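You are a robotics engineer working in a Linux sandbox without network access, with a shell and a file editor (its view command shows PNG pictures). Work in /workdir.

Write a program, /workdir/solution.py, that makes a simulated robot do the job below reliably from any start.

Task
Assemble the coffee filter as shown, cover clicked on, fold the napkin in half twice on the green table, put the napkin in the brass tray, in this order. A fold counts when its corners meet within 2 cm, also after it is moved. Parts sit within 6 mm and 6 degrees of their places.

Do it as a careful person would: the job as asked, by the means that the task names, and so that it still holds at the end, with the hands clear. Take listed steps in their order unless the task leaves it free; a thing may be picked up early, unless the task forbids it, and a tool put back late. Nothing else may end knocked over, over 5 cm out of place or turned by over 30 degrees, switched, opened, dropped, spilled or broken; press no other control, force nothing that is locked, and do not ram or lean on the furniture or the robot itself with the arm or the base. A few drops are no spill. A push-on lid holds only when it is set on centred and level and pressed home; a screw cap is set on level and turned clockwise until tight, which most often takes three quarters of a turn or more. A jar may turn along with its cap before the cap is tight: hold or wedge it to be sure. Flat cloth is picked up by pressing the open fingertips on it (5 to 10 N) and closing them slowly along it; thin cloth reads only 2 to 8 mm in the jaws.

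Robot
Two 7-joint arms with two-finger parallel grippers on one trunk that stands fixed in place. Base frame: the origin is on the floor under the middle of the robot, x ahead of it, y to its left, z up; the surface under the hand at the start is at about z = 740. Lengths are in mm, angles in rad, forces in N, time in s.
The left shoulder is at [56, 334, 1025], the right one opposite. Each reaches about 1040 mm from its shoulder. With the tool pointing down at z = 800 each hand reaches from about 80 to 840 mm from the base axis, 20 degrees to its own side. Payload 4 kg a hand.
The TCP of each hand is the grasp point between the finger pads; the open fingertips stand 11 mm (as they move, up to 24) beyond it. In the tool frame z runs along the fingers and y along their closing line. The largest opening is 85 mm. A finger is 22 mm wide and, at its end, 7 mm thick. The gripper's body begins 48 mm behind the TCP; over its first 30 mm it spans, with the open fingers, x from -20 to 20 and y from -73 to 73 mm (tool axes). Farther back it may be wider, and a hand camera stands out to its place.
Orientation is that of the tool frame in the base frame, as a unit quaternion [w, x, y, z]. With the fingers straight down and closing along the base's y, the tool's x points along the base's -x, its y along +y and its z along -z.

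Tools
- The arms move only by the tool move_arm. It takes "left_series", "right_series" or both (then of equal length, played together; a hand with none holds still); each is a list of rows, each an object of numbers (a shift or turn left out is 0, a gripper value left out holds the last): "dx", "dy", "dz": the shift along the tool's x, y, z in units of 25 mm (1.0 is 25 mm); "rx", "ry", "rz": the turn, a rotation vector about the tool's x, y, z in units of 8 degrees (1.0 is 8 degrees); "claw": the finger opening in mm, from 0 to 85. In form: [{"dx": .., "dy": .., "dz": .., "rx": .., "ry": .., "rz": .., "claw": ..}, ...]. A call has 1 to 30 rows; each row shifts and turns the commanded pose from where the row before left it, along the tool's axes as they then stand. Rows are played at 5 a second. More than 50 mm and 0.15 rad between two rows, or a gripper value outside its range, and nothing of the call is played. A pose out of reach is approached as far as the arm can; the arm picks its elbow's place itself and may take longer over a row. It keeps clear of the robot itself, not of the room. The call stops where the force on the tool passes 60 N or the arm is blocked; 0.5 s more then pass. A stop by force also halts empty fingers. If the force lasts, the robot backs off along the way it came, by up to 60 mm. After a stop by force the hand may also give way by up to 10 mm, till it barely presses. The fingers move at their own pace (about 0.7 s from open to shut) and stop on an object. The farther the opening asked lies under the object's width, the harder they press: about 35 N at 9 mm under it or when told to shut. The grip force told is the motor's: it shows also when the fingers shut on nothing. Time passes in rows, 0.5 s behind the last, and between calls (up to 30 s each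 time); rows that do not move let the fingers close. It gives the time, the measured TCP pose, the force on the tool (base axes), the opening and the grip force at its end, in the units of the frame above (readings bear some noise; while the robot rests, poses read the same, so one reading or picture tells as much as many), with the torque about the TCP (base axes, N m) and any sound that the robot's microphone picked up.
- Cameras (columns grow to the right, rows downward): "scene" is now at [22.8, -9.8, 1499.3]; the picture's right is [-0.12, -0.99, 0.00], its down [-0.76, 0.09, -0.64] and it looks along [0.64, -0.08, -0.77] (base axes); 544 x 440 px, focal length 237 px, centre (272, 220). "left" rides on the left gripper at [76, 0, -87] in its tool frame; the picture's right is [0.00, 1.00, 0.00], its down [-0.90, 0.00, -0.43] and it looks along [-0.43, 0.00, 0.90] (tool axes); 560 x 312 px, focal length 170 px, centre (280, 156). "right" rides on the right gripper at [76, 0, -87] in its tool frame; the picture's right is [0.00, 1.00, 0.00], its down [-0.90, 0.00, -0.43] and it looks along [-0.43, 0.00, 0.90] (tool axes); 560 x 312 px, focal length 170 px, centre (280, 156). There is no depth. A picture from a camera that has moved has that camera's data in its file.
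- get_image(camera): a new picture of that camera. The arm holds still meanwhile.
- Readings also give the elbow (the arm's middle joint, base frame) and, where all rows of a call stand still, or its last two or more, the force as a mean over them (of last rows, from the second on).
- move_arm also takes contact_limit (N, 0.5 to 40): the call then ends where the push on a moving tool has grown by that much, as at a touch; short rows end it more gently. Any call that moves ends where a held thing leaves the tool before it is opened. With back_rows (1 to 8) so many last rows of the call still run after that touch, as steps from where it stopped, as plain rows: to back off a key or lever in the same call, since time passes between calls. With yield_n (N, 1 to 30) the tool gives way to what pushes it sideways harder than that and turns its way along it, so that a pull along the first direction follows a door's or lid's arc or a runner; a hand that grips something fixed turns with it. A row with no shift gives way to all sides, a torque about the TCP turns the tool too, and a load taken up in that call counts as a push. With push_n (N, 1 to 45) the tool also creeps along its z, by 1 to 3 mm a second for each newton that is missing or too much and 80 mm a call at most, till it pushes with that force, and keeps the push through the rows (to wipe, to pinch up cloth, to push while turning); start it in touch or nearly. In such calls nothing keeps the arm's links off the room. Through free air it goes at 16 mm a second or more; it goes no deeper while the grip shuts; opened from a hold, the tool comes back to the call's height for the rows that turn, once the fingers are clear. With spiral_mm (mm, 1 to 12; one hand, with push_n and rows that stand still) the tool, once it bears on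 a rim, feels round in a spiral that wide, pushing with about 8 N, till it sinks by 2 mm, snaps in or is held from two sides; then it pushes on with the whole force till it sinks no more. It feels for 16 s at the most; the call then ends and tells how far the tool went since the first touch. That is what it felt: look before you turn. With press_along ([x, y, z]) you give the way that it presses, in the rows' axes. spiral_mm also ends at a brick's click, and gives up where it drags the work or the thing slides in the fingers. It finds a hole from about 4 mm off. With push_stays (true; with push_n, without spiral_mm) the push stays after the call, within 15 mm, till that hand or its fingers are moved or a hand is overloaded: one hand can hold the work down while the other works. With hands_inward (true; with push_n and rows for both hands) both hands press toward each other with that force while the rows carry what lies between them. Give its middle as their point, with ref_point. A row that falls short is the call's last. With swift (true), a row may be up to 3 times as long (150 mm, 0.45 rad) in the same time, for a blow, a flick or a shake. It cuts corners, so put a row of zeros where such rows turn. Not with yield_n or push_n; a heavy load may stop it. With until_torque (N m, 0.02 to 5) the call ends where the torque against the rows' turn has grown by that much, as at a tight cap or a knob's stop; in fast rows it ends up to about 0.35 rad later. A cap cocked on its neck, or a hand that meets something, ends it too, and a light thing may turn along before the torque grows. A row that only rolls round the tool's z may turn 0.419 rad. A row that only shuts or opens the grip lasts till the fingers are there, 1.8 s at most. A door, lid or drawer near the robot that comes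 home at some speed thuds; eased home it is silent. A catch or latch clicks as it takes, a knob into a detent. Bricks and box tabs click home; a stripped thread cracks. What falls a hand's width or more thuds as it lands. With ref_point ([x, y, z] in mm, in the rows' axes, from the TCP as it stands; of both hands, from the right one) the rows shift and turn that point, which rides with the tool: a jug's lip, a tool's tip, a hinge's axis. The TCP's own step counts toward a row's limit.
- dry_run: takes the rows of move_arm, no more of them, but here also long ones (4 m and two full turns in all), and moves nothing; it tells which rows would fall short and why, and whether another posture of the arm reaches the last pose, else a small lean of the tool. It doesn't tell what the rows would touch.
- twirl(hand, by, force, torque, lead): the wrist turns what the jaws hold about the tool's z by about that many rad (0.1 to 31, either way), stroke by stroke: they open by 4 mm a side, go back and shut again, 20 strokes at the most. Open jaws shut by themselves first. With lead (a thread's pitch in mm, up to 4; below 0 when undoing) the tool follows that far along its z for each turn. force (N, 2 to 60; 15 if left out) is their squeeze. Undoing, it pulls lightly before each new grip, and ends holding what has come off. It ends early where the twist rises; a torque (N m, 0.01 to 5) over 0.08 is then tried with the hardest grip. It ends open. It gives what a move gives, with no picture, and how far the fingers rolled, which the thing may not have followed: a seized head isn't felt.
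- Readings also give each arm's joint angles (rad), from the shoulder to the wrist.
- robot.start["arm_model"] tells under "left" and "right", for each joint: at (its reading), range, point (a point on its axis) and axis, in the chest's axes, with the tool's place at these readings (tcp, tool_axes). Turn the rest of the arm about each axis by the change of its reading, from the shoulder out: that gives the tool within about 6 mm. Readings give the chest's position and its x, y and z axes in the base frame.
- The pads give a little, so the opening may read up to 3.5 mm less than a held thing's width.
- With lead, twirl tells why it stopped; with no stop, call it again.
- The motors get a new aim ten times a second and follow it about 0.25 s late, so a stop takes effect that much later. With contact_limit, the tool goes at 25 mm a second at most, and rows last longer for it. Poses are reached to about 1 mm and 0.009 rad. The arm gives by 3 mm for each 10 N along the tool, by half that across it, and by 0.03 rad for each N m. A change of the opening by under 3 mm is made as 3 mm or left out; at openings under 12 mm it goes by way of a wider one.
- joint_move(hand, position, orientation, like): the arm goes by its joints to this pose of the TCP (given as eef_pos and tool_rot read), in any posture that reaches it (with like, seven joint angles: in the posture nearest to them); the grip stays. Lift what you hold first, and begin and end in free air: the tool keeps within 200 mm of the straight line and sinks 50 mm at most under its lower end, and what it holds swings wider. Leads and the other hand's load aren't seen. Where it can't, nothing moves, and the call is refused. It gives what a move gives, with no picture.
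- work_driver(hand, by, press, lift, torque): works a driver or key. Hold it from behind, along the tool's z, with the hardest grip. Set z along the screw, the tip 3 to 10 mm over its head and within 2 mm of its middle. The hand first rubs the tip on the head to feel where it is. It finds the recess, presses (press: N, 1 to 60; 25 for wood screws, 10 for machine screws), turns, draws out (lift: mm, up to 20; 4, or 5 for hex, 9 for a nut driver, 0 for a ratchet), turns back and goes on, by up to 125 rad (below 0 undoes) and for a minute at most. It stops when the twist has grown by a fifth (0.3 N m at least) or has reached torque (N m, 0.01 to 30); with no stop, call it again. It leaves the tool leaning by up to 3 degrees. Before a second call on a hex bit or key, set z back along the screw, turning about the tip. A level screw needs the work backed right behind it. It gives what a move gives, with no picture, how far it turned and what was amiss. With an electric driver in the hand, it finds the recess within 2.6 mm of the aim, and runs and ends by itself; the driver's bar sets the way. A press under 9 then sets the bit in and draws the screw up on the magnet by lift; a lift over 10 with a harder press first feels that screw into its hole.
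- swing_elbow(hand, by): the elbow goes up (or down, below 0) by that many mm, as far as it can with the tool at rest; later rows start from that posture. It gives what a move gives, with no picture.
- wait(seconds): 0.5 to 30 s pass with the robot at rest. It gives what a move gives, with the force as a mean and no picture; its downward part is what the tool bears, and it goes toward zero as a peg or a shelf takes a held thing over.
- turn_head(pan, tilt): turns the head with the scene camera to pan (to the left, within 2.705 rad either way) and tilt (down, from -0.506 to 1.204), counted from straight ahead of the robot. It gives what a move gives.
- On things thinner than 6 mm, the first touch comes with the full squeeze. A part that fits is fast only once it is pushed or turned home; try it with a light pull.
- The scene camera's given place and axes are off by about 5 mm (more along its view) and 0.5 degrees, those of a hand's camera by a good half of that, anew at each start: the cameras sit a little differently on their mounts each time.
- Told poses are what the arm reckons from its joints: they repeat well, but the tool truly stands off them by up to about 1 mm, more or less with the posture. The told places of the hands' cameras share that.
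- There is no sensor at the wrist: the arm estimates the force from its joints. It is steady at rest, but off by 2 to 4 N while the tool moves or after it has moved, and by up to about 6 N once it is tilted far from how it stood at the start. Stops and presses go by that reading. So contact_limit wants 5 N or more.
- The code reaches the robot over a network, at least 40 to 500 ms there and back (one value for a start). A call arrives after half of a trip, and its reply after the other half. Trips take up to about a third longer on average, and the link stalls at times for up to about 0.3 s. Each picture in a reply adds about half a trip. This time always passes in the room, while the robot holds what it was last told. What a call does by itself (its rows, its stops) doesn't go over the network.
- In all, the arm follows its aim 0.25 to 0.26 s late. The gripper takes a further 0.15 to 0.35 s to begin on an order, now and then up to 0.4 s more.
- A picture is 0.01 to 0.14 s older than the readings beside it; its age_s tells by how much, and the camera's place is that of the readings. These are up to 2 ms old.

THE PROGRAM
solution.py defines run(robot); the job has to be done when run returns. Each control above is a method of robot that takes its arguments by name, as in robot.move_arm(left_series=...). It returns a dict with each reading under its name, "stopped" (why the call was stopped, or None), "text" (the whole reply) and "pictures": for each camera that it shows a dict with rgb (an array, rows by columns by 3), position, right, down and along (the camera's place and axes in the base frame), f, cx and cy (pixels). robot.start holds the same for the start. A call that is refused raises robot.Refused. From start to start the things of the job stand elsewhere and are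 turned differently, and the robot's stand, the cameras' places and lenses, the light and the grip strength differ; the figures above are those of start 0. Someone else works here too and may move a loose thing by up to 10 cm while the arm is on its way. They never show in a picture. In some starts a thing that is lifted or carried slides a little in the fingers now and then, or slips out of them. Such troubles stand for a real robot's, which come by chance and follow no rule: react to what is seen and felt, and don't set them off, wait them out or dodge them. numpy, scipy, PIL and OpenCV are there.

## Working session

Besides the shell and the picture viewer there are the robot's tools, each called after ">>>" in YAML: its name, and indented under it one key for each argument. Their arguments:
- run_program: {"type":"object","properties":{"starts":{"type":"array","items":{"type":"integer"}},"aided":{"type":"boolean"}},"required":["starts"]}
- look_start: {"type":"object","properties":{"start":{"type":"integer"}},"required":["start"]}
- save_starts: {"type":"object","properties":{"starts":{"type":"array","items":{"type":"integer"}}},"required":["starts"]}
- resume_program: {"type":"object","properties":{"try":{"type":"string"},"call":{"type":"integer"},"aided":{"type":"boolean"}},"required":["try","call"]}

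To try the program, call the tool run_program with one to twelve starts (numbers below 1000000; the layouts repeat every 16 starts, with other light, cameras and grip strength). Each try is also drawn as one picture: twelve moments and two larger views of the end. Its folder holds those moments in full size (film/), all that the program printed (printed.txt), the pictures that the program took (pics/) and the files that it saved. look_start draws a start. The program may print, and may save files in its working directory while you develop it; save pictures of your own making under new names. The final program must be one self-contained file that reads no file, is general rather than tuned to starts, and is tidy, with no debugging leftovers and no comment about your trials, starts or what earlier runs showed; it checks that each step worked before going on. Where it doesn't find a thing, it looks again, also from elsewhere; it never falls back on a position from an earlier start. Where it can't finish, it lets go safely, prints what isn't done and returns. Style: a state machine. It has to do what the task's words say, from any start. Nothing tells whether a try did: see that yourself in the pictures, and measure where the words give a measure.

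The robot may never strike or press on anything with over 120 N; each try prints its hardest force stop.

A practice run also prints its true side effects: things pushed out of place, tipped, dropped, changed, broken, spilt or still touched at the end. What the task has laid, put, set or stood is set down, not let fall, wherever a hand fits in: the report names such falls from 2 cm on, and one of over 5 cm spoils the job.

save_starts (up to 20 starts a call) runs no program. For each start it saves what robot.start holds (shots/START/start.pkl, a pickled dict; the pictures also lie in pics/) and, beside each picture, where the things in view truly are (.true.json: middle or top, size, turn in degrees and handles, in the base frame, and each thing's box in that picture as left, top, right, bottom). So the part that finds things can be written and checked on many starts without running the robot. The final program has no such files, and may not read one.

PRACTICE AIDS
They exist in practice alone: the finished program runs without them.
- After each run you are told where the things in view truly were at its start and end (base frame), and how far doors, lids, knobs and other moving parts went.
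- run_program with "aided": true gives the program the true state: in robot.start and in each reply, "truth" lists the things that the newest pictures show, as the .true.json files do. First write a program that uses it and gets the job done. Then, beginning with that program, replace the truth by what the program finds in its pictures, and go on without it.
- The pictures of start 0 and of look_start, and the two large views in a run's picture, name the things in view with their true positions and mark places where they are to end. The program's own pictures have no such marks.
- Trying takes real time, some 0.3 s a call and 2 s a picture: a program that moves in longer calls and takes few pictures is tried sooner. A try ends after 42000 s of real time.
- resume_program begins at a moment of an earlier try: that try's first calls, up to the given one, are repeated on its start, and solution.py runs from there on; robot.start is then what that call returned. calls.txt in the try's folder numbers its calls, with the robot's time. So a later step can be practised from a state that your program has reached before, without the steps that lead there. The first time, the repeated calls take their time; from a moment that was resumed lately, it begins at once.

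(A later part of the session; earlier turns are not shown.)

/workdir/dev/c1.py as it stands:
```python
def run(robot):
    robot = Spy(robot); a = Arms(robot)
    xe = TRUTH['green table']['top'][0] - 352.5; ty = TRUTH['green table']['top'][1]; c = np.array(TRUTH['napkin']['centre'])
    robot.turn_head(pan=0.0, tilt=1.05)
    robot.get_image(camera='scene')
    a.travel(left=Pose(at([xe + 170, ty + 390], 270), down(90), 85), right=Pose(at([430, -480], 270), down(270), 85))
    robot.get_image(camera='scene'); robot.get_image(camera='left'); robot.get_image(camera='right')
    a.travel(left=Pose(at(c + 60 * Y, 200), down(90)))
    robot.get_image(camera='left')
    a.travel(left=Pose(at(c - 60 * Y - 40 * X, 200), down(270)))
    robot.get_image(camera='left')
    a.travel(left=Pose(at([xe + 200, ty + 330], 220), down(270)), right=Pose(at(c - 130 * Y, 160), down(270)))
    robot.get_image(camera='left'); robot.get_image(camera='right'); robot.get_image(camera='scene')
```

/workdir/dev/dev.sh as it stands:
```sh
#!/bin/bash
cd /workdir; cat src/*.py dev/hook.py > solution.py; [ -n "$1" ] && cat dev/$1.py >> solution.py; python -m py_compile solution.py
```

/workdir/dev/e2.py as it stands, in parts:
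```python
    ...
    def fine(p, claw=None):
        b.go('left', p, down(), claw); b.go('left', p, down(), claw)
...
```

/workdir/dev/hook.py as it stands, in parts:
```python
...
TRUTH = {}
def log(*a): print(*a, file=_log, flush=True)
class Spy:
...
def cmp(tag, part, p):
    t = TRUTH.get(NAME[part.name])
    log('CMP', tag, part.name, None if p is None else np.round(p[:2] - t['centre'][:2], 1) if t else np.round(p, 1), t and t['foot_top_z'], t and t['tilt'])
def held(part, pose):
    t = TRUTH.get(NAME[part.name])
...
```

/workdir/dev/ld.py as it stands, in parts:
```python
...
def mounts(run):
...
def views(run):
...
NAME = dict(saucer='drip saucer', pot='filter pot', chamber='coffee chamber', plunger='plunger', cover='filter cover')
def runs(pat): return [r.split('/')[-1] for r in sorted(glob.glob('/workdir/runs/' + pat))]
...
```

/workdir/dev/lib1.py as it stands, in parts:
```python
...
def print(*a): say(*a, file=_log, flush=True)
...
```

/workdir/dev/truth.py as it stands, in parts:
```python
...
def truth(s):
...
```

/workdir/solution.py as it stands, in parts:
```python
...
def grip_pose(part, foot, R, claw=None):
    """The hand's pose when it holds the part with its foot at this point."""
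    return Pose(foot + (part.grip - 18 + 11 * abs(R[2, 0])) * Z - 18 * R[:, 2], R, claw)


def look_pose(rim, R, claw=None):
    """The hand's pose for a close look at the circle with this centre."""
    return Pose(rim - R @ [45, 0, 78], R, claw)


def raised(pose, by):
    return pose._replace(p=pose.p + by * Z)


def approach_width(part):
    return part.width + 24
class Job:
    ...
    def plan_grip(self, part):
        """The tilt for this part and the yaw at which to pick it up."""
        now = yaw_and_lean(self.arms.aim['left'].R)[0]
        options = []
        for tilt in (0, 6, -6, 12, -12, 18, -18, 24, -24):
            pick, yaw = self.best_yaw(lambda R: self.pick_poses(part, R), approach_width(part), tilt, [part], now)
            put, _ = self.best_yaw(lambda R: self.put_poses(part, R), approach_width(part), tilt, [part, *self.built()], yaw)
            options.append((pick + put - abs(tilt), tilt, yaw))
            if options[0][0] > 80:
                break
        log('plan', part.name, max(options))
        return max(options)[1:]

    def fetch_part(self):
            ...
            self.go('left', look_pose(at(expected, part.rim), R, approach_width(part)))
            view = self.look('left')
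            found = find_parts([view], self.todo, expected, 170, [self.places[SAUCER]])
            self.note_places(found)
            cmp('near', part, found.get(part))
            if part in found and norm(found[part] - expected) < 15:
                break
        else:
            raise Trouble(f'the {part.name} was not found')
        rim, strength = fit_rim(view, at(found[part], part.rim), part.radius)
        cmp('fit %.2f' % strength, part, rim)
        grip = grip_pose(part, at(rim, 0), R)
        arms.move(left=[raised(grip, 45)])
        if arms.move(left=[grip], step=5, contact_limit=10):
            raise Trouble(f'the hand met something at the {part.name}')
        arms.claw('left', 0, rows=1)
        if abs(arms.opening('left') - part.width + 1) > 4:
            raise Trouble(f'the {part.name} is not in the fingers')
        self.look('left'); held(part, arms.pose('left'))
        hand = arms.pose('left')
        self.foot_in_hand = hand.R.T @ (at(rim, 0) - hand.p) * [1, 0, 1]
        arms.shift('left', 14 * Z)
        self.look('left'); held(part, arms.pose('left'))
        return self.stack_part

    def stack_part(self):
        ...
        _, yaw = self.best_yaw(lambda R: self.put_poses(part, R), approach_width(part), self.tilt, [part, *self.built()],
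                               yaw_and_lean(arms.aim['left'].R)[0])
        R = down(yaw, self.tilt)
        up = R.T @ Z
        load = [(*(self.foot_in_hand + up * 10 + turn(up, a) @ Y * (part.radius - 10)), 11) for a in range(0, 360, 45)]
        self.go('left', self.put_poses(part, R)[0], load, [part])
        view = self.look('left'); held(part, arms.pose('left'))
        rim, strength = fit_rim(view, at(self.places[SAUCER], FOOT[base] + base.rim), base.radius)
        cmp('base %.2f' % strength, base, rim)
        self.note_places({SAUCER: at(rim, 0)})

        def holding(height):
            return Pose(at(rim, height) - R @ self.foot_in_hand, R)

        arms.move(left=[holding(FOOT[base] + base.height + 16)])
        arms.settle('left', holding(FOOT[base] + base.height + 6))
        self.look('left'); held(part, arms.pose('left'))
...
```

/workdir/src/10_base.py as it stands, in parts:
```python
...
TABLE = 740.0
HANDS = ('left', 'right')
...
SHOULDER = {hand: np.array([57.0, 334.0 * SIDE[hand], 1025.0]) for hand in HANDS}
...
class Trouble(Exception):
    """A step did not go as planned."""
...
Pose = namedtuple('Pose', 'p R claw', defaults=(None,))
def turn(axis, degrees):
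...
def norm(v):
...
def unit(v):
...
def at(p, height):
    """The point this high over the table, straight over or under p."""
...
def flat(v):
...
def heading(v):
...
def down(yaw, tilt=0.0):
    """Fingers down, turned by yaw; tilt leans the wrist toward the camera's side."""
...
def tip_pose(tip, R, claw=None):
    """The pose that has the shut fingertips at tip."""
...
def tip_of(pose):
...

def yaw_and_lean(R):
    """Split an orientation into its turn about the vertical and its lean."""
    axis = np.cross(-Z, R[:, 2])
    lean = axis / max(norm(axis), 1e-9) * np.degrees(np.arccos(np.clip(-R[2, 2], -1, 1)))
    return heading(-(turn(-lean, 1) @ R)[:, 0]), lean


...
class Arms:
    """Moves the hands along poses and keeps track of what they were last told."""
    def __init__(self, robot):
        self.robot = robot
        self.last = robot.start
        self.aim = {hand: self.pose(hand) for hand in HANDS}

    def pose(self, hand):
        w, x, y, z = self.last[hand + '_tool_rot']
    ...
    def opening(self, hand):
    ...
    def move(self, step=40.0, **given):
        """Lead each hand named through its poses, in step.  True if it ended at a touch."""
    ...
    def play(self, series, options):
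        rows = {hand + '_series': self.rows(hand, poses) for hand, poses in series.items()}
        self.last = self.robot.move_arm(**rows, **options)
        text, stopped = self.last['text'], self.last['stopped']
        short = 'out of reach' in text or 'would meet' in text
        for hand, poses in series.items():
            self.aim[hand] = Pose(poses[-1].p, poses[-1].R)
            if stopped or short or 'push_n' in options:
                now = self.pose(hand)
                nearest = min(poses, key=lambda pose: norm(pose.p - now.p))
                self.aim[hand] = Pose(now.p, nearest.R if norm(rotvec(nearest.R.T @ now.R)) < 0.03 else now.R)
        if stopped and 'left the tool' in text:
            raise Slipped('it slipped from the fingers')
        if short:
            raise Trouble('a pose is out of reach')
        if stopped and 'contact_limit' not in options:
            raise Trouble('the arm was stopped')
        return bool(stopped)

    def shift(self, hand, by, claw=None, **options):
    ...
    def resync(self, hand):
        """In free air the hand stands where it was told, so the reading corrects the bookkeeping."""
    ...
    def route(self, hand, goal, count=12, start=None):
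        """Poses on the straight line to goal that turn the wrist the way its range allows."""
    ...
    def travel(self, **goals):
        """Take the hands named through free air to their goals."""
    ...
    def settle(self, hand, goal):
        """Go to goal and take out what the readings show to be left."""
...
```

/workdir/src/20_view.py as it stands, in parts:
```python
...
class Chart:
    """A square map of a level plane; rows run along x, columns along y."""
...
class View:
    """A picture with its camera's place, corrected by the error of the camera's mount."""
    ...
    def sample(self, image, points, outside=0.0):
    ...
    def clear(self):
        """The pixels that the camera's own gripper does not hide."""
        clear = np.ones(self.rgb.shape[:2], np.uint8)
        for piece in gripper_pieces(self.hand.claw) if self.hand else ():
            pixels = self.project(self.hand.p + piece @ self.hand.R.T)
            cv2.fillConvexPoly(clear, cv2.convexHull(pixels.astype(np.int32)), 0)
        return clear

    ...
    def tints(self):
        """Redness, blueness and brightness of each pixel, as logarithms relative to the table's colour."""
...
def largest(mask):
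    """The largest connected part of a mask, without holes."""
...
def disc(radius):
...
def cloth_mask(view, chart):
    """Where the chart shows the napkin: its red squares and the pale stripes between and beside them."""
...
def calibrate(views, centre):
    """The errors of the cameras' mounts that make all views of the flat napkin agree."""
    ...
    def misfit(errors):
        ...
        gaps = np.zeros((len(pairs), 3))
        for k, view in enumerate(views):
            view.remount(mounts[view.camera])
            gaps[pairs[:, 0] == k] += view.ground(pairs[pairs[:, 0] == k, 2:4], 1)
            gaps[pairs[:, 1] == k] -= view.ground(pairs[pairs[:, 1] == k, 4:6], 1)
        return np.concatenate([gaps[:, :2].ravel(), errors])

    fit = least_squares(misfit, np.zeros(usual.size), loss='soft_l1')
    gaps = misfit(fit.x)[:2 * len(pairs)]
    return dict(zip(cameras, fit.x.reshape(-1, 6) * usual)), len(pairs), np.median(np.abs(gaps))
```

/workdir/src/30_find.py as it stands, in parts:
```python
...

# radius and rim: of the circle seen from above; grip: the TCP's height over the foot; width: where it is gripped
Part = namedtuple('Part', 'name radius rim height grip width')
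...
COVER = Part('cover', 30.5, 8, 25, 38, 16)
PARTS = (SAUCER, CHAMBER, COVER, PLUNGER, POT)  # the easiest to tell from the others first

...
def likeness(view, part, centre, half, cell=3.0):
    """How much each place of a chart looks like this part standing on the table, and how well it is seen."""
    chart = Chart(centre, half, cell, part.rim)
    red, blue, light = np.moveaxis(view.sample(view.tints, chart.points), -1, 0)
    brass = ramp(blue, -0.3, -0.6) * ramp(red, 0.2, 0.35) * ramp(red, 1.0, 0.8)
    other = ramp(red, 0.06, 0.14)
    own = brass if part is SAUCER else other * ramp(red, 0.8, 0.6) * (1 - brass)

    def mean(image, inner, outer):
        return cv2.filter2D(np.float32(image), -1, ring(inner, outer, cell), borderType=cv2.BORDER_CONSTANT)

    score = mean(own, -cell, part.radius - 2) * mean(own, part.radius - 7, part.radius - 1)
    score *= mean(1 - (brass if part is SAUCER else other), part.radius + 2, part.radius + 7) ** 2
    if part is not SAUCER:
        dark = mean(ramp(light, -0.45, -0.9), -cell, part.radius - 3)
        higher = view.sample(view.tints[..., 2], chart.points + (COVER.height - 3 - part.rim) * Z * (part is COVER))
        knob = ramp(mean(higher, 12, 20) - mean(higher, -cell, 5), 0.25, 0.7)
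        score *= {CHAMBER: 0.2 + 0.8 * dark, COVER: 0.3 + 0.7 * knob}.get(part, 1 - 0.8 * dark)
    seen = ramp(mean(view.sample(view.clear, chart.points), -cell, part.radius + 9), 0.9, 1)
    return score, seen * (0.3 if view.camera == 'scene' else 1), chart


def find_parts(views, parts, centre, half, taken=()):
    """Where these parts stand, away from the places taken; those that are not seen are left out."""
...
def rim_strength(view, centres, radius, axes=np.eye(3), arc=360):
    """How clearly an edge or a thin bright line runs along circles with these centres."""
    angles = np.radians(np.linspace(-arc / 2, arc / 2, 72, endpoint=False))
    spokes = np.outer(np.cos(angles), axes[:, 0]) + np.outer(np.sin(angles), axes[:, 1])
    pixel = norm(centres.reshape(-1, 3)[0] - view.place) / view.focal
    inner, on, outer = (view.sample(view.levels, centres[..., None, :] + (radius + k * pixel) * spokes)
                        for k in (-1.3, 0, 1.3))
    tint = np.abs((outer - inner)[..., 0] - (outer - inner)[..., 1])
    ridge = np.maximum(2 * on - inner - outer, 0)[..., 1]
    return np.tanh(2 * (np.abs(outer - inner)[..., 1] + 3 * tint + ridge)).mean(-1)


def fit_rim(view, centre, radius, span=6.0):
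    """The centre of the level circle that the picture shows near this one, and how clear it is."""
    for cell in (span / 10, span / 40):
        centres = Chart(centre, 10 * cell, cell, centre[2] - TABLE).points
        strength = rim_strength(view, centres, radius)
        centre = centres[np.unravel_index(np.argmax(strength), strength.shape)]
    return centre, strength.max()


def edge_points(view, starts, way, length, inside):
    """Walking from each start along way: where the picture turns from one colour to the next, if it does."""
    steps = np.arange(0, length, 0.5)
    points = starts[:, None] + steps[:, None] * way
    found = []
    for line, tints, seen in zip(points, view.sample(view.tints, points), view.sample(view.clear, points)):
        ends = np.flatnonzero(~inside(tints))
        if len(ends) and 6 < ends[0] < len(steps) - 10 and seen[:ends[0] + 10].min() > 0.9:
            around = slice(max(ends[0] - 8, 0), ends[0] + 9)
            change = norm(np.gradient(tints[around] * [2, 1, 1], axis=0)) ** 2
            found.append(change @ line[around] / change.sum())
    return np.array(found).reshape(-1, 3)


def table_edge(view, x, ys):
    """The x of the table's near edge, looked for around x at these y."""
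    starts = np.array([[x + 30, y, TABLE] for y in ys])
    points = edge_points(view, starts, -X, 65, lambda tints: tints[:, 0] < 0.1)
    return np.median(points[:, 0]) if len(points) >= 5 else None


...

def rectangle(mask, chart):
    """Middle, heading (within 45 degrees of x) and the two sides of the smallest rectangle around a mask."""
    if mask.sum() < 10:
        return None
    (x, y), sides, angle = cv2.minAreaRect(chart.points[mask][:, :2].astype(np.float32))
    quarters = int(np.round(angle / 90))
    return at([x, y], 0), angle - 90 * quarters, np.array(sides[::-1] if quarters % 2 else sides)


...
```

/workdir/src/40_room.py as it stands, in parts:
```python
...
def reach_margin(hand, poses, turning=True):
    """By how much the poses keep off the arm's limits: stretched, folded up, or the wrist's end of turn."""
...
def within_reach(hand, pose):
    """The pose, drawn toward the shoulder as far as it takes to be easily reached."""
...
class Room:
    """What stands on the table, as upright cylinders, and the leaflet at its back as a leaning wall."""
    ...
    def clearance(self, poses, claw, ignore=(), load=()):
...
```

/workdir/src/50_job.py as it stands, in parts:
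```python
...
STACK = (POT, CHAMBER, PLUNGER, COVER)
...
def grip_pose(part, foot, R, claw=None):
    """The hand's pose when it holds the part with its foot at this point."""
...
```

```bash
cd /workdir; python - <<'E'
s = open('src/30_find.py').read()
a = s.index("# radius and rim:"); b = s.index("PARTS = (")
s = s[:a] + """# radius and rim: size and height of the circle seen from above; step: the height of a lower edge, if there is one;
# grip: the TCP's height over the foot when it is held; width: at that grip; seat: the foot's height in the finished filter
Part = namedtuple('Part', 'name radius rim step height grip width seat')
SAUCER = Part('saucer', 43.5, 12, None, 12, None, None, 0)
POT = Part('pot', 26.7, 60, 49, 60, 48, 54, 3)
CHAMBER = Part('chamber', 26.4, 66, 8, 66, 52, 54, 55)
PLUNGER = Part('plunger', 23.2, 2.5, None, 32, 44, 12, 87)
COVER = Part('cover', 28.5, 9, None, 25, 38, 16, 113)
""" + s[b:]
a = s.index("    return np.tanh(2 * (np.abs"); b = s.index("def fit_rim")
s = s[:a] + '''    seen = view.sample(view.clear, centres[..., None, :] + radius * spokes)
    strength = np.tanh(2 * (np.abs(outer - inner)[..., 1] + 3 * tint + ridge))
    return (strength * seen).sum(-1) / np.maximum(seen.sum(-1), 30)


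''' + s[b:]
s = s.replace("def edge_points(", '''def fit_held(view, part, foot, upright):
    """Where the held part's foot is and how far it has tipped (degrees), starting from the expected foot and axes."""
    best = np.zeros(3)
    for cell, reach in ((1.5, 8), (0.4, 4)):
        steps = cell * np.arange(-reach, reach + 1)
        slides = best[:2] + np.stack(np.meshgrid(steps, steps), -1).reshape(-1, 2)
        found = []
        for tip in best[2] + 1.5 * steps[::2]:
            axes = turn(view.hand.R[:, 1], tip) @ upright
            rims = foot + slides @ upright[:, ::2].T + part.rim * upright[:, 2]
            strength = rim_strength(view, rims, part.radius, axes)
            if part.step:
                lower = rim_strength(view, rims + (part.step - part.rim) * axes[:, 2], part.radius + 0.5, axes, 150)
                strength = (2 * strength + lower) / 3
            merit = strength - 0.004 * norm(slides * [2, 1]) - 0.008 * abs(tip)
            k = np.argmax(merit)
            found.append((merit[k], strength[k], *slides[k], tip))
        strength, *best = max(found)[1:]
    return np.array(best), strength


def edge_points(''')
open('src/30_find.py', 'w').write(s)
E
sed -i 's/^FOOT = .*/FOOT = {p: p.seat for p in PARTS}/' src/50_job.py
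cat > /tmp/a.py <<'E'
exec(open('/workdir/dev/ld.py').read())
for run in ['057_start9'] + runs('058*'):
    for v in views(run):
        if v.camera != 'left': continue
        for part in STACK:
            t = v.truth.get(NAME[part.name])
            if not t or abs(v.hand.claw - part.width) > 1.5 or v.last['left_grip_force'] < 10: continue
            c = np.array(t['centre'], float); c[2] = np.mean(t['foot_top_z'])
            if norm((c - v.hand.p)[:2]) > 25: continue
            R = v.hand.R; e = unit(flat(R[:, 0])); A = np.array([e, np.cross(Z, e), Z]).T
            foot = v.hand.p - grip_pose(part, np.zeros(3), R).p
            t0 = time.time(); b, s = fit_held(v, part, foot, A); tr = (c - Z * part.height / 2 - foot) @ A
            print(v.name[4:], part.name, b, '%.2f' % s, 'true', tr[::2], t['tilt'], 'err', b[:2] - tr[::2], '%.1fs' % (time.time() - t0))
E
python /tmp/a.py
```

```text
start9/p017 pot [0.  0.4 0. ] 0.76 true [-0.5 -0.8] 0 err [0.5 1.2] 0.1s
start9/p020 pot [0. 0. 0.] 0.78 true [-0.8 -1. ] 0 err [0.8 1. ] 0.1s
start9/p023 pot [-0.3  0.1  1.2] 0.82 true [-1.2 -1.4] 0 err [0.9 1.5] 0.1s
start9/p034 chamber [-0.4  1.1  0. ] 0.92 true [-0.4 -0.1] 0 err [-0.   1.2] 0.1s
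start9/p037 chamber [0.  0.8 0. ] 0.91 true [-1.3 -0.6] 0 err [1.3 1.4] 0.1s
start9/p043 pot [-12.   -3.    5.7] 0.88 true [ -1.7 -69.7] 0 err [-10.3  66.7] 0.1s
start9/p043 chamber [-0.4  0.7  0. ] 0.95 true [-1.7  0.3] 0 err [1.3 0.4] 0.1s
start9/p054 plunger [ 0.8  8.7 -3.3] 0.85 true [-1.4 -0.1] 0 err [2.2 8.8] 0.1s
start9/p057 plunger [-0.4  0.7  0. ] 0.77 true [-0.8  0.4] 0 err [0.4 0.3] 0.1s
start9/p063 plunger [0. 0. 0.] 0.89 true [-0.9  0. ] 0 err [ 0.9 -0. ] 0.1s
start9/p074 cover [-0.8  1.4  0. ] 0.94 true [-1.4  0.5] 0 err [0.6 0.9] 0.1s
start9/p077 cover [0. 0. 0.] 0.83 true [-0.5 -1.7] 0 err [0.5 1.7] 0.1s
start9/p082 cover [0.  0.  1.2] 0.63 true [-0.9 -2.4] 0 err [0.9 2.4] 0.1s
start2/p018 pot [-0.8  1.5  0. ] 0.90 true [-1.3 -0.7] 0 err [0.5 2.2] 0.1s
start2/p020 pot [0.4 2.3 1.2] 0.92 true [-0.8  0.1] 0 err [1.2 2.2] 0.1s
start2/p024 pot [0.4 2.3 1.2] 0.92 true [-0.9 -0.3] 0 err [1.3 2.6] 0.1s
start2/p027 pot [-0.8  1.1  0. ] 0.94 true [-0.6 -0.5] 0 err [-0.2  1.6] 0.1s
start2/p038 chamber [0.8 0.8 0. ] 0.95 true [ 0.3 -0.3] 0 err [0.5 1.1] 0.1s
start2/p040 chamber [0.7 1.8 1.2] 0.92 true [0.8 0.2] 0 err [-0.1  1.6] 0.1s
start2/p043 chamber [0.4 0.8 0. ] 0.91 true [1.  0.1] 0 err [-0.6  0.7] 0.1s
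start2/p046 pot [-10.6  -1.6   3.3] 0.86 true [  0.7 -70.1] 0 err [-11.3  68.5] 0.1s
start2/p046 chamber [0.7 1.4 0. ] 0.98 true [ 0.7 -0.1] 0 err [-0.   1.5] 0.1s
start2/p058 plunger [-0.4  1.4  0. ] 0.88 true [ 0.9 -0.1] 0 err [-1.3  1.5] 0.1s
start2/p060 plunger [0.4 0.4 0. ] 0.91 true [ 0.8 -0.4] 0 err [-0.4  0.8] 0.1s
start2/p063 plunger [0.  0.4 0. ] 0.90 true [0.6 0.3] 0 err [-0.6  0.1] 0.1s
start2/p066 plunger [0. 0. 0.] 0.92 true [ 0.6 -0.7] 0 err [-0.6  0.7] 0.1s
start2/p077 cover [-0.7  1.2  0. ] 0.98 true [0.  0.5] 0 err [-0.7  0.7] 0.1s
start2/p079 cover [-0.7  1.2  0. ] 0.96 true [-0.4  0.4] 0 err [-0.3  0.8] 0.1s
start2/p082 cover [-0.7  0.1  0. ] 0.91 true [-0.4 -1.3] 0 err [-0.3  1.4] 0.1s
start2/p086 cover [-0.4  1.1  0. ] 0.95 true [-0.  -1.2] 0 err [-0.4  2.3] 0.1s
start4/p017 pot [0.4 0.4 0. ] 0.85 true [-0.4  0. ] 0 err [0.8 0.4] 0.1s
start4/p019 pot [0.4 1.5 0. ] 0.80 true [-0.4  1.4] 0 err [0.8 0.1] 0.1s
start4/p021 pot [ 2.6 -7.9  0. ] 0.52 true [ -7.1 -28.5] 0 err [ 9.7 20.6] 0.1s
start4/p024 pot [  3.7 -13.6   2.1] 0.65 true [ -9.3 -25. ] 0 err [13.  11.4] 0.1s
start4/p035 chamber [ 0.  -1.5  0. ] 0.96 true [ 0.2 -0.7] 0 err [-0.2 -0.8] 0.1s
start4/p037 chamber [ 0.4 -1.1  0. ] 0.95 true [1.4 0. ] 0 err [-1.  -1.1] 0.1s
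start4/p039 chamber [ 0.4 -1.5  0. ] 0.92 true [ 0.9 -0.4] 0 err [-0.5 -1.1] 0.1s
start4/p042 pot [-9.8 -4.6  5.7] 0.87 true [  0.2 -73.3] 0 err [-10.   68.7] 0.1s
start4/p042 chamber [ 0.  -1.5  0. ] 0.92 true [ 1.1 -0.3] 0 err [-1.1 -1.2] 0.1s
start4/p053 plunger [-1.9 -1.2  0. ] 0.84 true [-0.4  0.5] 0 err [-1.5 -1.7] 0.1s
start4/p055 plunger [-1.1  0.4  0. ] 0.85 true [-0.5  0.5] 0 err [-0.6 -0.1] 0.1s
start4/p057 plunger [ 0.  -0.4  0. ] 0.78 true [-0.1  1.1] 0 err [ 0.1 -1.5] 0.1s
start4/p061 plunger [ 0.  -1.2  0. ] 0.90 true [-0.4  1.4] 0 err [ 0.4 -2.6] 0.1s
start4/p072 cover [-0.7 -0.3  0. ] 0.96 true [-0.4  0.1] 0 err [-0.3 -0.4] 0.1s
start4/p074 cover [-1.9 -1.2  0. ] 0.95 true [-0.8  0. ] 0 err [-1.1 -1.2] 0.1s
start4/p076 cover [-2.6 -2.2  0. ] 0.90 true [-0.8  0.3] 0 err [-1.8 -2.5] 0.1s
start4/p079 cover [-1.5 -0.4  1.2] 0.91 true [-0.3  0. ] 0 err [-1.2 -0.4] 0.1s
start5/p018 pot [ 2.3 -0.7  0. ] 0.68 true [ 1.3 -0.6] 0 err [ 1.  -0.1] 0.1s
start5/p020 pot [ 2.6 -0.4  0. ] 0.69 true [ 2.1 -0.4] 0 err [ 0.5 -0. ] 0.1s
start5/p024 pot [ 1.9 -1.1  0. ] 0.72 true [ 1.4 -0.6] 0 err [ 0.5 -0.5] 0.1s
start5/p028 pot [ 1.5 -1.5  0. ] 0.77 true [ 1.9 -0.8] 0 err [-0.4 -0.7] 0.1s
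start6/p017 pot [-0.4 -0.8  0. ] 0.78 true [-1.9 -0.4] 0 err [ 1.5 -0.4] 0.1s
start6/p019 pot [-0.4 -1.2  0. ] 0.79 true [-1. -1.] 0 err [ 0.6 -0.2] 0.1s
start6/p021 pot [ 2.3 10.2  0. ] 0.55 true [ -7.6 -23.1] 16 err [ 9.9 33.3] 0.1s
start6/p025 pot [-7.8  7.2  0. ] 0.60 true [-11.6 -12.6] 16 err [ 3.8 19.8] 0.1s
start6/p036 chamber [-0.4 -1.5  0. ] 0.91 true [-0.9 -0.5] 0 err [ 0.5 -1. ] 0.1s
start6/p038 chamber [ 0.  -1.5  0. ] 0.93 true [-0.8 -0.9] 0 err [ 0.8 -0.6] 0.1s
start7/p017 pot [1.1 1.5 0. ] 0.85 true [0.6 0.6] 0 err [0.5 0.9] 0.1s
start7/p019 pot [2.3 3.1 1.2] 0.85 true [-0.6  1.6] 0 err [2.9 1.5] 0.1s
start7/p022 pot [0.4 0.8 0. ] 0.82 true [-0.2  0.3] 0 err [0.6 0.5] 0.1s
start7/p025 pot [0.4 0.8 0. ] 0.89 true [-0.3  1.2] 0 err [ 0.7 -0.4] 0.1s
```

```bash
cd /workdir; cat > src/50_job.py <<'E'


# ---------------------------------------------------------------- the state machine

PARK = {'left': Pose(at([440, 560], 270), down(270), 85), 'right': Pose(at([430, -470], 270), down(270), 85)}
HEAD_POSES = ((0.0, 1.05), (0.0, 0.85), (0.3, 0.95), (-0.3, 0.95))


class Bench:
    """What the states share: the arms, the cameras and what is known of the table."""

    def __init__(self, robot):
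        self.robot = robot
        self.arms = Arms(robot)
        self.mounts = {}
        self.room = None
        self.napkin = None

    def look(self, camera):
        picture = self.robot.get_image(camera=camera)['pictures'][camera]
        hand = self.arms.pose(camera)._replace(claw=self.arms.opening(camera)) if camera in HANDS else None
        return View(camera, picture, self.mounts.get(camera, np.zeros(6)), hand)

    def look_around(self, find, what):
        """What find makes of the scene camera's picture; the head turns elsewhere till it finds something."""
        for pan, tilt in HEAD_POSES:
            self.robot.turn_head(pan=pan, tilt=tilt)
            view = self.look('scene')
            found = find(view)
            if found is not None:
                return found, view
        raise Trouble(f'the {what} was not found')

    def go(self, hand, goal, lowest=105, load=(), ignore=()):
        """Take a hand to goal, over the things in between, at the lowest height that clears them."""
        arms = self.arms
        arms.resync(hand)
        start = arms.aim[hand]
        claw = max(arms.opening(hand), goal.claw or 0)
        options = []
        for level in TABLE + np.arange(lowest, 300, 15):
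            up, over = (raised(pose, max(level - pose.p[2], 0)) for pose in (start, goal))
            way = arms.route(hand, over, 16, up)
            room = self.room.clearance(way[:-1], claw, ignore, load)
            options.append((min(room, 14) + 3 * min(reach_margin(hand, way, turning=False), 0) - level / 100, up, over))
        _, up, over = max(options, key=lambda option: option[0])
        if up.p[2] > start.p[2] + 1:
            arms.move(**{hand: [up]})
        arms.travel(**{hand: over})
        if over.p[2] > goal.p[2] + 1:
            arms.move(**{hand: [goal]})

    def rise(self, hand, height):
        """Take a hand straight up to this height, if it is lower."""
        aim = self.arms.aim[hand]
        if aim.p[2] < TABLE + height - 1:
            self.arms.move(**{hand: [within_reach(hand, aim._replace(p=at(aim.p, height)))]})
        self.arms.resync(hand)

    def survey(self):
        """Find the napkin and the table's edge, and calibrate the cameras on the napkin's pattern."""
        arms = self.arms
        for hand in HANDS:
            self.rise(hand, 200)
        arms.travel(**PARK)
        (centre, edge), scene = self.look_around(napkin_and_edge, 'napkin')
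        arms.travel(right=within_reach('right', Pose(at(centre - [40, 60, 0], 200), down(270))))
        views = [scene, self.look('right')]
        for yaw, others in ((90, dict(right=PARK['right'])), (270, {})):
            arms.travel(left=within_reach('left', Pose(at(centre + [-50, 20, 0], 200), down(yaw))), **others)
            views.append(self.look('left'))
        self.mounts = calibrate(views, centre)
        edge = table_edge(views[1:], edge, centre[1] + np.arange(-400, 400, 10))
        log('calib', {k: np.round(v, 1).tolist() for k, v in self.mounts.items()})
        log('edge', edge, TRUTH['green table']['top'][0] - 352.5 if TRUTH else '')
        if edge is None:
            raise Trouble("the table's edge was not found")
        self.room, self.napkin = Room(edge), centre
        return self.take_stock
E
cat > src/60_filter.py <<'E'


STACK = (POT, CHAMBER, PLUNGER, COVER)
BASE = {POT: SAUCER, CHAMBER: POT, PLUNGER: CHAMBER, COVER: CHAMBER}  # the part on whose rim each one is centred


def top_of(part):
    return part.seat + part.height


def grip_pose(part, foot, R, claw=None):
    """The hand's pose when it holds the part with its foot at this point."""
    return Pose(foot + (part.grip - 18 + 11 * abs(R[2, 0])) * Z - 18 * R[:, 2], R, claw)


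def look_pose(rim, R, claw=None):
    """The hand's pose for a close look at the circle with this centre."""
    return Pose(rim - R @ [45, 0, 78], R, claw)


def approach_width(part):
    return part.width + 24


class FilterStates(Bench):
    """The states that build the coffee filter on its saucer, all with the left hand."""

    def __init__(self, robot):
        super().__init__(robot)
        self.places = {}
        self.todo = list(STACK)
        self.held = None
        self.tilt = 0
        self.foot_in_hand = None
        self.clicks_before = 0

    def built(self):
        return [SAUCER] + [part for part in STACK if part not in self.todo]

    def note_places(self, found):
        self.places.update(found)
        for part, place in self.places.items():
            self.room.put(part, place, part.radius + 1, part.height)
        for part in self.built()[1:]:
            self.places.pop(part, None)
            self.room.put(part, self.places[SAUCER], part.radius + 1, top_of(part))

    def best_yaw(self, poses_for, claw, tilt, ignore, from_yaw=None):
        """The merit of the yaw at which the hand does these poses most safely, and that yaw."""
        if from_yaw is None:
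            from_yaw = yaw_and_lean(self.arms.aim['left'].R)[0]
        options = []
        for yaw in range(0, 360, 10):
            poses = poses_for(down(yaw, tilt))
            bearing = heading(poses[0].p - SHOULDER['left'])
            swing = abs((yaw - bearing) % 360 - (from_yaw - bearing) % 360)
            merit = min(self.room.clearance(poses, claw, ignore), 22) + 2 * min(reach_margin('left', poses), 12)
            options.append((merit - swing / 45, yaw))
        return max(options)

    def pick_poses(self, part, R):
        grip = grip_pose(part, self.places[part], R)
        return [look_pose(at(self.places[part], part.rim), R), raised(grip, 45), grip, raised(grip, 80)]

    def put_poses(self, part, R):
        over = grip_pose(part, at(self.places[SAUCER], max(top_of(BASE[part]) + 20, 48)), R)
        aside = over._replace(p=over.p - 62 * unit(flat(R[:, 0])))
        return [aside, over, grip_pose(part, at(self.places[SAUCER], part.seat), R), raised(over, 25)]

    def plan_grip(self, part):
        """The tilt for this part and the yaw at which to pick it up."""
        options, claw = [], approach_width(part)
        for tilt in (0, 6, -6, 12, -12, 18, -18, 24, -24):
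            pick, yaw = self.best_yaw(lambda R: self.pick_poses(part, R), claw, tilt, [part])
            put, _ = self.best_yaw(lambda R: self.put_poses(part, R), claw, tilt, [part, *self.built()], yaw)
            options.append((pick + put - abs(tilt), tilt, yaw))
            if options[0][0] > 80:
                break
        log('plan', part.name, max(options))
        return max(options)[1:]

    def look_at_stack(self, height):
        rim = at(self.places[SAUCER], height)
        _, yaw = self.best_yaw(lambda R: [look_pose(rim, R)], 85, 0, [])
        self.go('left', look_pose(rim, down(yaw)))
        return self.look('left')

    def seated(self, view, part):
        """Whether the picture shows this part level at its place in the stack."""
        rim, strength = fit_rim(view, at(self.places[SAUCER], part.seat + part.rim), part.radius)
        cmp('seated %.2f' % strength, part, rim)
        return strength > 0.8 and norm(rim[:2] - self.places[SAUCER][:2]) < 5.5

    def still_held(self, view):
        """How far the held part has sunk in the fingers; trouble if it has slid by more than a little."""
        hand = view.hand
        front = unit(flat(hand.R[:, 0]))
        upright = np.column_stack([front, np.cross(Z, front), Z])
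        (aside, up, tip), strength = fit_held(view, self.held, hand.p + hand.R @ self.foot_in_hand, upright)
        log('in hand', np.round([aside, up, tip, strength], 2)); held(self.held, hand)
        if strength < 0.55 or abs(aside) > 3.5 or up < -5 or abs(tip) > 3.5:
            raise Trouble(f'the {self.held.name} has slid in the fingers')
        return max(-up, 0)

    def set_down(self):
        """Put a held part back where it stood, and open the hand."""
        arms, part = self.arms, self.held
        if part and arms.opening('left') > 3:
            R = arms.aim['left'].R
            rest = Pose(self.places[part] - R @ self.foot_in_hand, R)
            if norm(flat(rest.p - arms.aim['left'].p)) > 8:
                self.rise('left', top_of(BASE[part]) + part.grip + 20)
                self.go('left', raised(rest, 48), part.grip + 76, ignore=[part])
            arms.move(left=[raised(rest, -3)], step=4, contact_limit=6)
        self.held = None
        arms.claw('left', min(arms.opening('left') + 14, 85))
        self.rise('left', 150)

    def take_stock(self):
        """Look over the table anew: where the saucer and the loose parts are, and how much of the filter stands."""
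        self.set_down()
        self.rise('left', 215)
        middle = at([self.room.edge + 240, self.napkin[1] + 390], 0)
        views = []
        for dx, dy, yaw in ((-50, -110, 270), (-50, 90, 270), (50, 20, 90), (-100, -120, 90), (60, -60, 180)):
            self.arms.travel(left=within_reach('left', Pose(middle + [dx, dy, 240], down(yaw), 85)))
            views.append(self.look('left'))
            found = find_parts(views, [SAUCER, *self.todo], middle, 290)
            if len(views) > 1 and len(found) > len(self.todo):
                break
        for part in PARTS: cmp('survey', part, found.get(part))
        if SAUCER not in found:
            raise Trouble('the saucer was not found')
        self.note_places(found)
        if len(found) <= len(self.todo) or self.built() != [SAUCER]:
            view = self.look_at_stack(top_of(CHAMBER))
            self.note_places({SAUCER: at(fit_rim(view, at(found[SAUCER], SAUCER.rim), SAUCER.radius)[0], 0)})
            count = max([k + 1 for k, part in enumerate(STACK) if self.seated(view, part)], default=0)
            self.todo = list(STACK[count:])
            found = find_parts(views, self.todo, middle, 290, [self.places[SAUCER]])
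            self.note_places(found)
        for part in self.todo:
            if part not in found:
                raise Trouble(f'the {part.name} was not found')
        return self.fetch_part if self.todo else self.click_cover

    def fetch_part(self):
        """Look at the next part from close by, grip it and lift it."""
        arms, part = self.arms, self.todo[0]
        self.tilt, yaw = self.plan_grip(part)
        R, expected = down(yaw, self.tilt), self.places[part]
        self.go('left', look_pose(at(expected, part.rim), R, approach_width(part)))
        view = self.look('left')
        found = find_parts([view], self.todo, expected, 40, [self.places[SAUCER]])
        cmp('near', part, found.get(part))
        if part not in found or norm(found[part] - expected) > 12:
            raise Trouble(f'the {part.name} is not where it was')
        rim, strength = fit_rim(view, at(found[part], part.rim), part.radius)
        cmp('fit %.2f' % strength, part, rim)
        self.note_places({part: at(rim, 0)})
        grip = grip_pose(part, self.places[part], R)
        arms.move(left=[raised(grip, 45)])
        if arms.move(left=[grip], step=5, contact_limit=10):
            raise Trouble(f'the hand met something at the {part.name}')
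        arms.claw('left', 0, rows=1)
        if abs(arms.opening('left') - part.width + 0.5) > 3:
            raise Trouble(f'the {part.name} is not in the fingers')
        hand = arms.pose('left')
        self.held, self.foot_in_hand = part, hand.R.T @ (self.places[part] - hand.p) * [1, 0, 1]
        self.clicks_before = arms.clicks
        arms.shift('left', 48 * Z, step=16)
        self.still_held(self.look('left'))
        return self.stack_part

    def stack_part(self):
        """Carry the held part to the stack, lower it into its place and let go."""
        arms, part, base = self.arms, self.held, BASE[self.held]
        _, yaw = self.best_yaw(lambda R: self.put_poses(part, R), approach_width(part), self.tilt, [part, *self.built()])
        R = down(yaw, self.tilt)
        up = R.T @ Z
        load = [(*(self.foot_in_hand + up * 10 + turn(up, a) @ Y * (part.radius - 10)), 11) for a in range(0, 360, 45)]
        self.go('left', self.put_poses(part, R)[0], part.grip + 45, load, [part])
        view = self.look('left')
        sunk = self.still_held(view)
        rim, strength = fit_rim(view, at(self.places[SAUCER], base.seat + base.rim), base.radius)
        cmp('base %.2f' % strength, base, rim)
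        if strength < 0.78:
            raise Trouble(f'the {base.name} is not where it was')
        self.note_places({SAUCER: at(rim, 0)})

        def holding(height):
            return Pose(at(rim, height + sunk) - R @ self.foot_in_hand, R)

        def height_over_seat():
            return arms.pose('left').p[2] - holding(part.seat).p[2]

        arms.move(left=[holding(top_of(base) + 20)])
        arms.settle('left', holding(top_of(base) + 8))
        arms.shift('left', (part.seat - top_of(base) - 14) * Z, step=2, contact_limit=7)
        log('over seat', height_over_seat())
        if height_over_seat() > 4.5:
            arms.move(left=[arms.aim['left']] * 3, push_n=9, spiral_mm=4, press_along=(R.T @ -Z).tolist())
            log('over seat', height_over_seat())
        if height_over_seat() > 5.5:
            raise Trouble(f'the {part.name} does not go into its place')
        self.held = None
        arms.claw('left', part.width + (6 if part is PLUNGER else 16))  # wider, the fingers would jam in the chamber
        arms.shift('left', 55 * Z)
        arms.resync('left')
        arms.move(left=[look_pose(at(rim, max(part.seat + part.rim, top_of(base))), R)])
        self.todo.remove(part)
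        self.note_places({})
        if not self.seated(self.look('left'), part):
            raise Trouble(f'the {part.name} is not seen in its place')
        return self.fetch_part if self.todo else self.click_cover

    def click_cover(self):
        """Press on the cover's knob with the shut fingertips, harder and harder, till the click is heard."""
        arms = self.arms
        knob = at(self.places[SAUCER], top_of(COVER))
        _, yaw = self.best_yaw(lambda R: [tip_pose(knob + 30 * Z, R), tip_pose(knob, R)], 0, 0, self.built())
        self.go('left', tip_pose(knob + 30 * Z, down(yaw), 0))
        arms.settle('left', tip_pose(knob + 10 * Z, down(yaw), 0))
        if not arms.shift('left', -17 * Z, step=2, contact_limit=7):
            raise Trouble("the cover's knob was not felt")
        log('knob', tip_of(arms.pose('left')) - knob)
        for push in (15, 25, 35, 45, 45):
            if arms.clicks == self.clicks_before:
                arms.move(left=[arms.aim['left']] * 8, push_n=push)
        if arms.clicks == self.clicks_before:
            arms.shift('left', -4 * Z, step=1, contact_limit=8)
        log('knob', tip_of(arms.pose('left')) - knob)
        arms.shift('left', 70 * Z)
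        if arms.clicks == self.clicks_before:
            raise Trouble('the cover did not click')
        if not self.seated(self.look_at_stack(top_of(COVER)), COVER):
            raise Trouble('the cover is not seen in its place')
        return self.find_napkin
E
cat > src/90_run.py <<'E'


class Job(NapkinStates):
    """Runs the states; after trouble it goes on from the state that looks things over anew."""

    def run(self):
        state, setbacks = self.survey, 0
        while state:
            try:
                state = state()
            except (Trouble, self.robot.Refused) as trouble:
                print(f'{state.__name__}: {trouble}')
                setbacks += 1
                state = self.recovery(state) if setbacks <= 8 else self.give_up()

    def recovery(self, state):
        if state == self.survey:
            return self.survey
        return self.take_stock if hasattr(FilterStates, state.__name__) else self.find_napkin

    def give_up(self):
        self.set_down()
        print('not done')


def run(robot):
    Job(robot).run()
E
cat > src/80_napkin.py <<'E'


class NapkinStates(FilterStates):
    def find_napkin(self):
        log('END', [TRUTH.get(NAME[p.name]) for p in PARTS])
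E
python - <<'E'
s = open('/workdir/src/10_base.py').read()
s = s.replace("        self.aim = {hand: self.pose(hand) for hand in HANDS}\n", "        self.aim = {hand: self.pose(hand) for hand in HANDS}\n        self.clicks = 0\n")
s = s.replace("        short = 'out of reach'", "        self.clicks += 'heard' in text and ('snap' in text or 'click' in text)\n        short = 'out of reach'")
s = s.replace("def yaw_and_lean(R):", "def raised(pose, by):\n    return pose._replace(p=pose.p + by * Z)\n\n\ndef yaw_and_lean(R):")
open('/workdir/src/10_base.py', 'w').write(s)
s = open('/workdir/src/20_view.py').read()
s = s.replace("""    gaps = misfit(fit.x)[:2 * len(pairs)]
    return dict(zip(cameras, fit.x.reshape(-1, 6) * usual)), len(pairs), np.median(np.abs(gaps))""", """    if len(pairs) < 100 or np.median(np.abs(misfit(fit.x))) > 0.6:
        raise Trouble('the pictures of the napkin do not agree')
    return dict(zip(cameras, fit.x.reshape(-1, 6) * usual))""")
open('/workdir/src/20_view.py', 'w').write(s)
s = open('/workdir/src/30_find.py').read()
a = s.index("def table_edge("); b = s.index("def rectangle(")
s = s[:a] + '''def table_edge(views, x, ys):
    """The x of the table's near edge, looked for around x at these y."""
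    starts = np.array([[x + 25, y, TABLE] for y in ys])
    points = np.concatenate([edge_points(view, starts, -X, 60, lambda tints: tints[:, 0] < 0.1) for view in views])
    return np.percentile(points[:, 0], 35) - 1 if len(points) >= 10 else None


def napkin_and_edge(view):
    """The middle of the napkin and the x of the table's near edge, roughly."""
    chart = Chart([620, 0], 560, 4)
    cloth = cloth_mask(view, chart)
    if cloth.sum() * chart.cell ** 2 < 150 ** 2:
        return None
    green = (np.abs(view.sample(view.tints, chart.points, 1)[..., 0]) < 0.08).astype(np.uint8)
    top = largest((cv2.morphologyEx(green, cv2.MORPH_OPEN, disc(4)) > 0) | cloth)
    near = np.median(np.argmax(top, axis=0)[top.sum(0) > 15])
    return rectangle(cloth, chart)[0], chart.place([near, 0])[0]


''' + s[b:]
s = s.replace("score = mean(own, -cell, part.radius - 2) *", "score = mean(own, 28 if part is SAUCER else -cell, part.radius - 2) *")
s = s.replace("""    for cell, reach in ((1.5, 8), (0.4, 4)):
        steps = cell * np.arange(-reach, reach + 1)
        slides = best[:2] + np.stack(np.meshgrid(steps, steps), -1).reshape(-1, 2)
        found = []
        for tip in best[2] + 1.5 * steps[::2]:""", """    fine = np.linspace(-1.6, 1.6, 9)
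    for asides, ups, tips in ((np.arange(-12, 13, 1.5), np.arange(-33, 4, 1.5), np.arange(-16, 17, 4)), (fine, fine, 1.5 * fine[::2])):
        slides = best[:2] + np.stack(np.meshgrid(asides, ups), -1).reshape(-1, 2)
        found = []
        for tip in best[2] + tips:""")
s = s.replace("merit = strength - 0.004 * norm(slides * [2, 1]) - 0.008 * abs(tip)", "merit = strength - 0.1 * np.tanh(norm(slides * [2, 1]) / 20) - 0.1 * np.tanh(abs(tip) / 12)")
open('/workdir/src/30_find.py', 'w').write(s)
s = open('/workdir/dev/hook.py').read()
s += '''
def run(robot):
    import traceback
    try: Job(Spy(robot)).run()
    except Exception: log(traceback.format_exc()); print('CRASH', traceback.format_exc().strip().split('\\n')[-1])
_print = print
def print(*a): _print(*a); log('PRINT', *a)
'''
open('/workdir/dev/hook.py', 'w').write(s)
E
dev/dev.sh; sed -i 's/fit_held(v, part, foot, A); tr/fit_held(v, part, foot, A); tr/; s/            print(v.name/            if abs(tr[2]) < 50 and (s < .7 or abs(b).max() > 2.5 or abs(tr).max() > 3): print(v.name/' /tmp/a.py; python /tmp/a.py
cat > /tmp/b.py <<'E'
exec(open('/workdir/dev/ld.py').read())
for run in runs('058*'):
    vs = views(run); sc = vs[0]; c, e = napkin_and_edge(sc); T = vs[-1].truth
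    print(run, c[:2] - T['napkin']['centre'][:2], e - T['green table']['top'][0] + 352.5, table_edge(vs[3:6], e, c[1] + np.arange(-400, 400, 10)) - T['green table']['top'][0] + 352.5)
E
python /tmp/b.py
```

```text
start9/p082 cover [0.  0.  1.2] 0.63 true [-0.9 -2.4] 0 err [0.9 2.4] 0.1s
start4/p021 pot [ -7.5 -28.9   1.2] 0.88 true [ -7.1 -28.5] 0 err [-0.4 -0.4] 0.1s
start4/p024 pot [ -8.2 -23.2   1.2] 0.90 true [ -9.3 -25. ] 0 err [1.1 1.8] 0.2s
start4/p076 cover [-2.6 -2.2  0. ] 0.90 true [-0.8  0.3] 0 err [-1.8 -2.5] 0.1s
start5/p018 pot [ 2.3 -0.7  0. ] 0.68 true [ 1.3 -0.6] 0 err [ 1.  -0.1] 0.2s
start5/p020 pot [ 2.3 -0.7  0. ] 0.70 true [ 2.1 -0.4] 0 err [ 0.2 -0.3] 0.2s
start6/p021 pot [ -9.8 -26.3   2.8] 0.67 true [ -7.6 -23.1] 16 err [-2.2 -3.2] 0.2s
start6/p025 pot [ 0.4 -0.7 13.2] 0.58 true [-11.6 -12.6] 16 err [12.  11.9] 0.2s
start7/p019 pot [1.9 2.7 0. ] 0.84 true [-0.6  1.6] 0 err [2.5 1.1] 0.1sTraceback (most recent call last):
  File "/tmp/b.py", line 3, in <module>
    vs = views(run); sc = vs[0]; c, e = napkin_and_edge(sc); T = vs[-1].truth
                                        ~~~~~~~~~~~~~~~^^^^
  File "<string>", line 484, in napkin_and_edge
  File "<string>", line 317, in cloth_mask
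    val = self.func(instance)
  File "<string>", line 295, in tints
ValueError: operands could not be broadcast together with shapes (440,544,3) (544,544,3) 
```

```bash
cd /workdir; sed -i 's/^        return clear$/        return clear > 0/' src/20_view.py; dev/dev.sh; python /tmp/b.py
cat > /tmp/c.py <<'E'
exec(open('/workdir/dev/ld.py').read())
for run in runs('058*'):
    vs = views(run); T = vs[-1].truth; c = T['napkin']['centre']; e = T['green table']['top'][0] - 352.5; out = []
    for part in PARTS:
        t = vs[2].truth.get(NAME[part.name])
        if not t: continue
        m = [likeness(v, part, t['centre'], 45) for v in vs[:3]]
        out.append(part.name + ' ' + ' '.join('%.2f' % s[13:18, 13:18].max() if n[15, 15] > .1 else '-' for s, n, _ in m))
    print(run, ' | '.join(out))
E
python /tmp/c.py
```

```text
058_start0 [6. 1.] -4.5 1.1490762604010456
058_start1 [ 2.7 -1.5] 3.5 0.5837271022660389
058_start2 [-0. -2.] -1.5 -1.183933360438914
058_start3 [ 1.5 -2.5] -5.5 0.5305693191319847
058_start4 [ 1.8 -1.7] -3.5 1.7371523025525448
058_start5 [ 1.5 -1.2] -6.5 -0.7705151105707841
058_start6 [ 1.1 -2.8] 2.5 0.5734661556875267
058_start7 [ 0.5 -3.4] -3.5 0.6609421638249273
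058_start0 saucer - - - | chamber 0.49 0.78 0.65 | cover 0.57 - 0.91 | plunger 0.55 - 0.74 | pot 0.05 - 0.25
058_start1 saucer - - - | chamber 0.53 0.04 - | cover 0.78 0.73 - | plunger 0.54 - - | pot 0.55 0.19 -
058_start2 saucer - - - | chamber 0.59 0.63 - | cover 0.72 - 0.65 | plunger 0.85 0.50 0.87 | pot 0.51 0.87 0.86
058_start3 saucer - - - | chamber 0.46 0.85 - | cover 0.37 - - | plunger 0.77 0.68 - | pot 0.52 0.85 -
058_start4 saucer - - - | chamber 0.59 - 0.92 | cover 0.80 0.83 0.88 | plunger 0.84 0.68 0.77 | pot 0.41 - 0.93
058_start5 saucer - - - | chamber 0.07 0.14 0.54 | cover 0.85 - 0.60 | plunger 0.76 0.86 - | pot 0.56 0.40 0.78
058_start6 saucer - - - | chamber 0.56 0.59 - | cover 0.79 0.48 0.83 | plunger 0.93 0.27 0.78 | pot 0.52 0.83 0.85
058_start7 saucer - - - | chamber 0.32 - - | cover 0.82 0.88 0.92 | plunger 0.79 0.91 0.98 | pot 0.49 - 0.48
```

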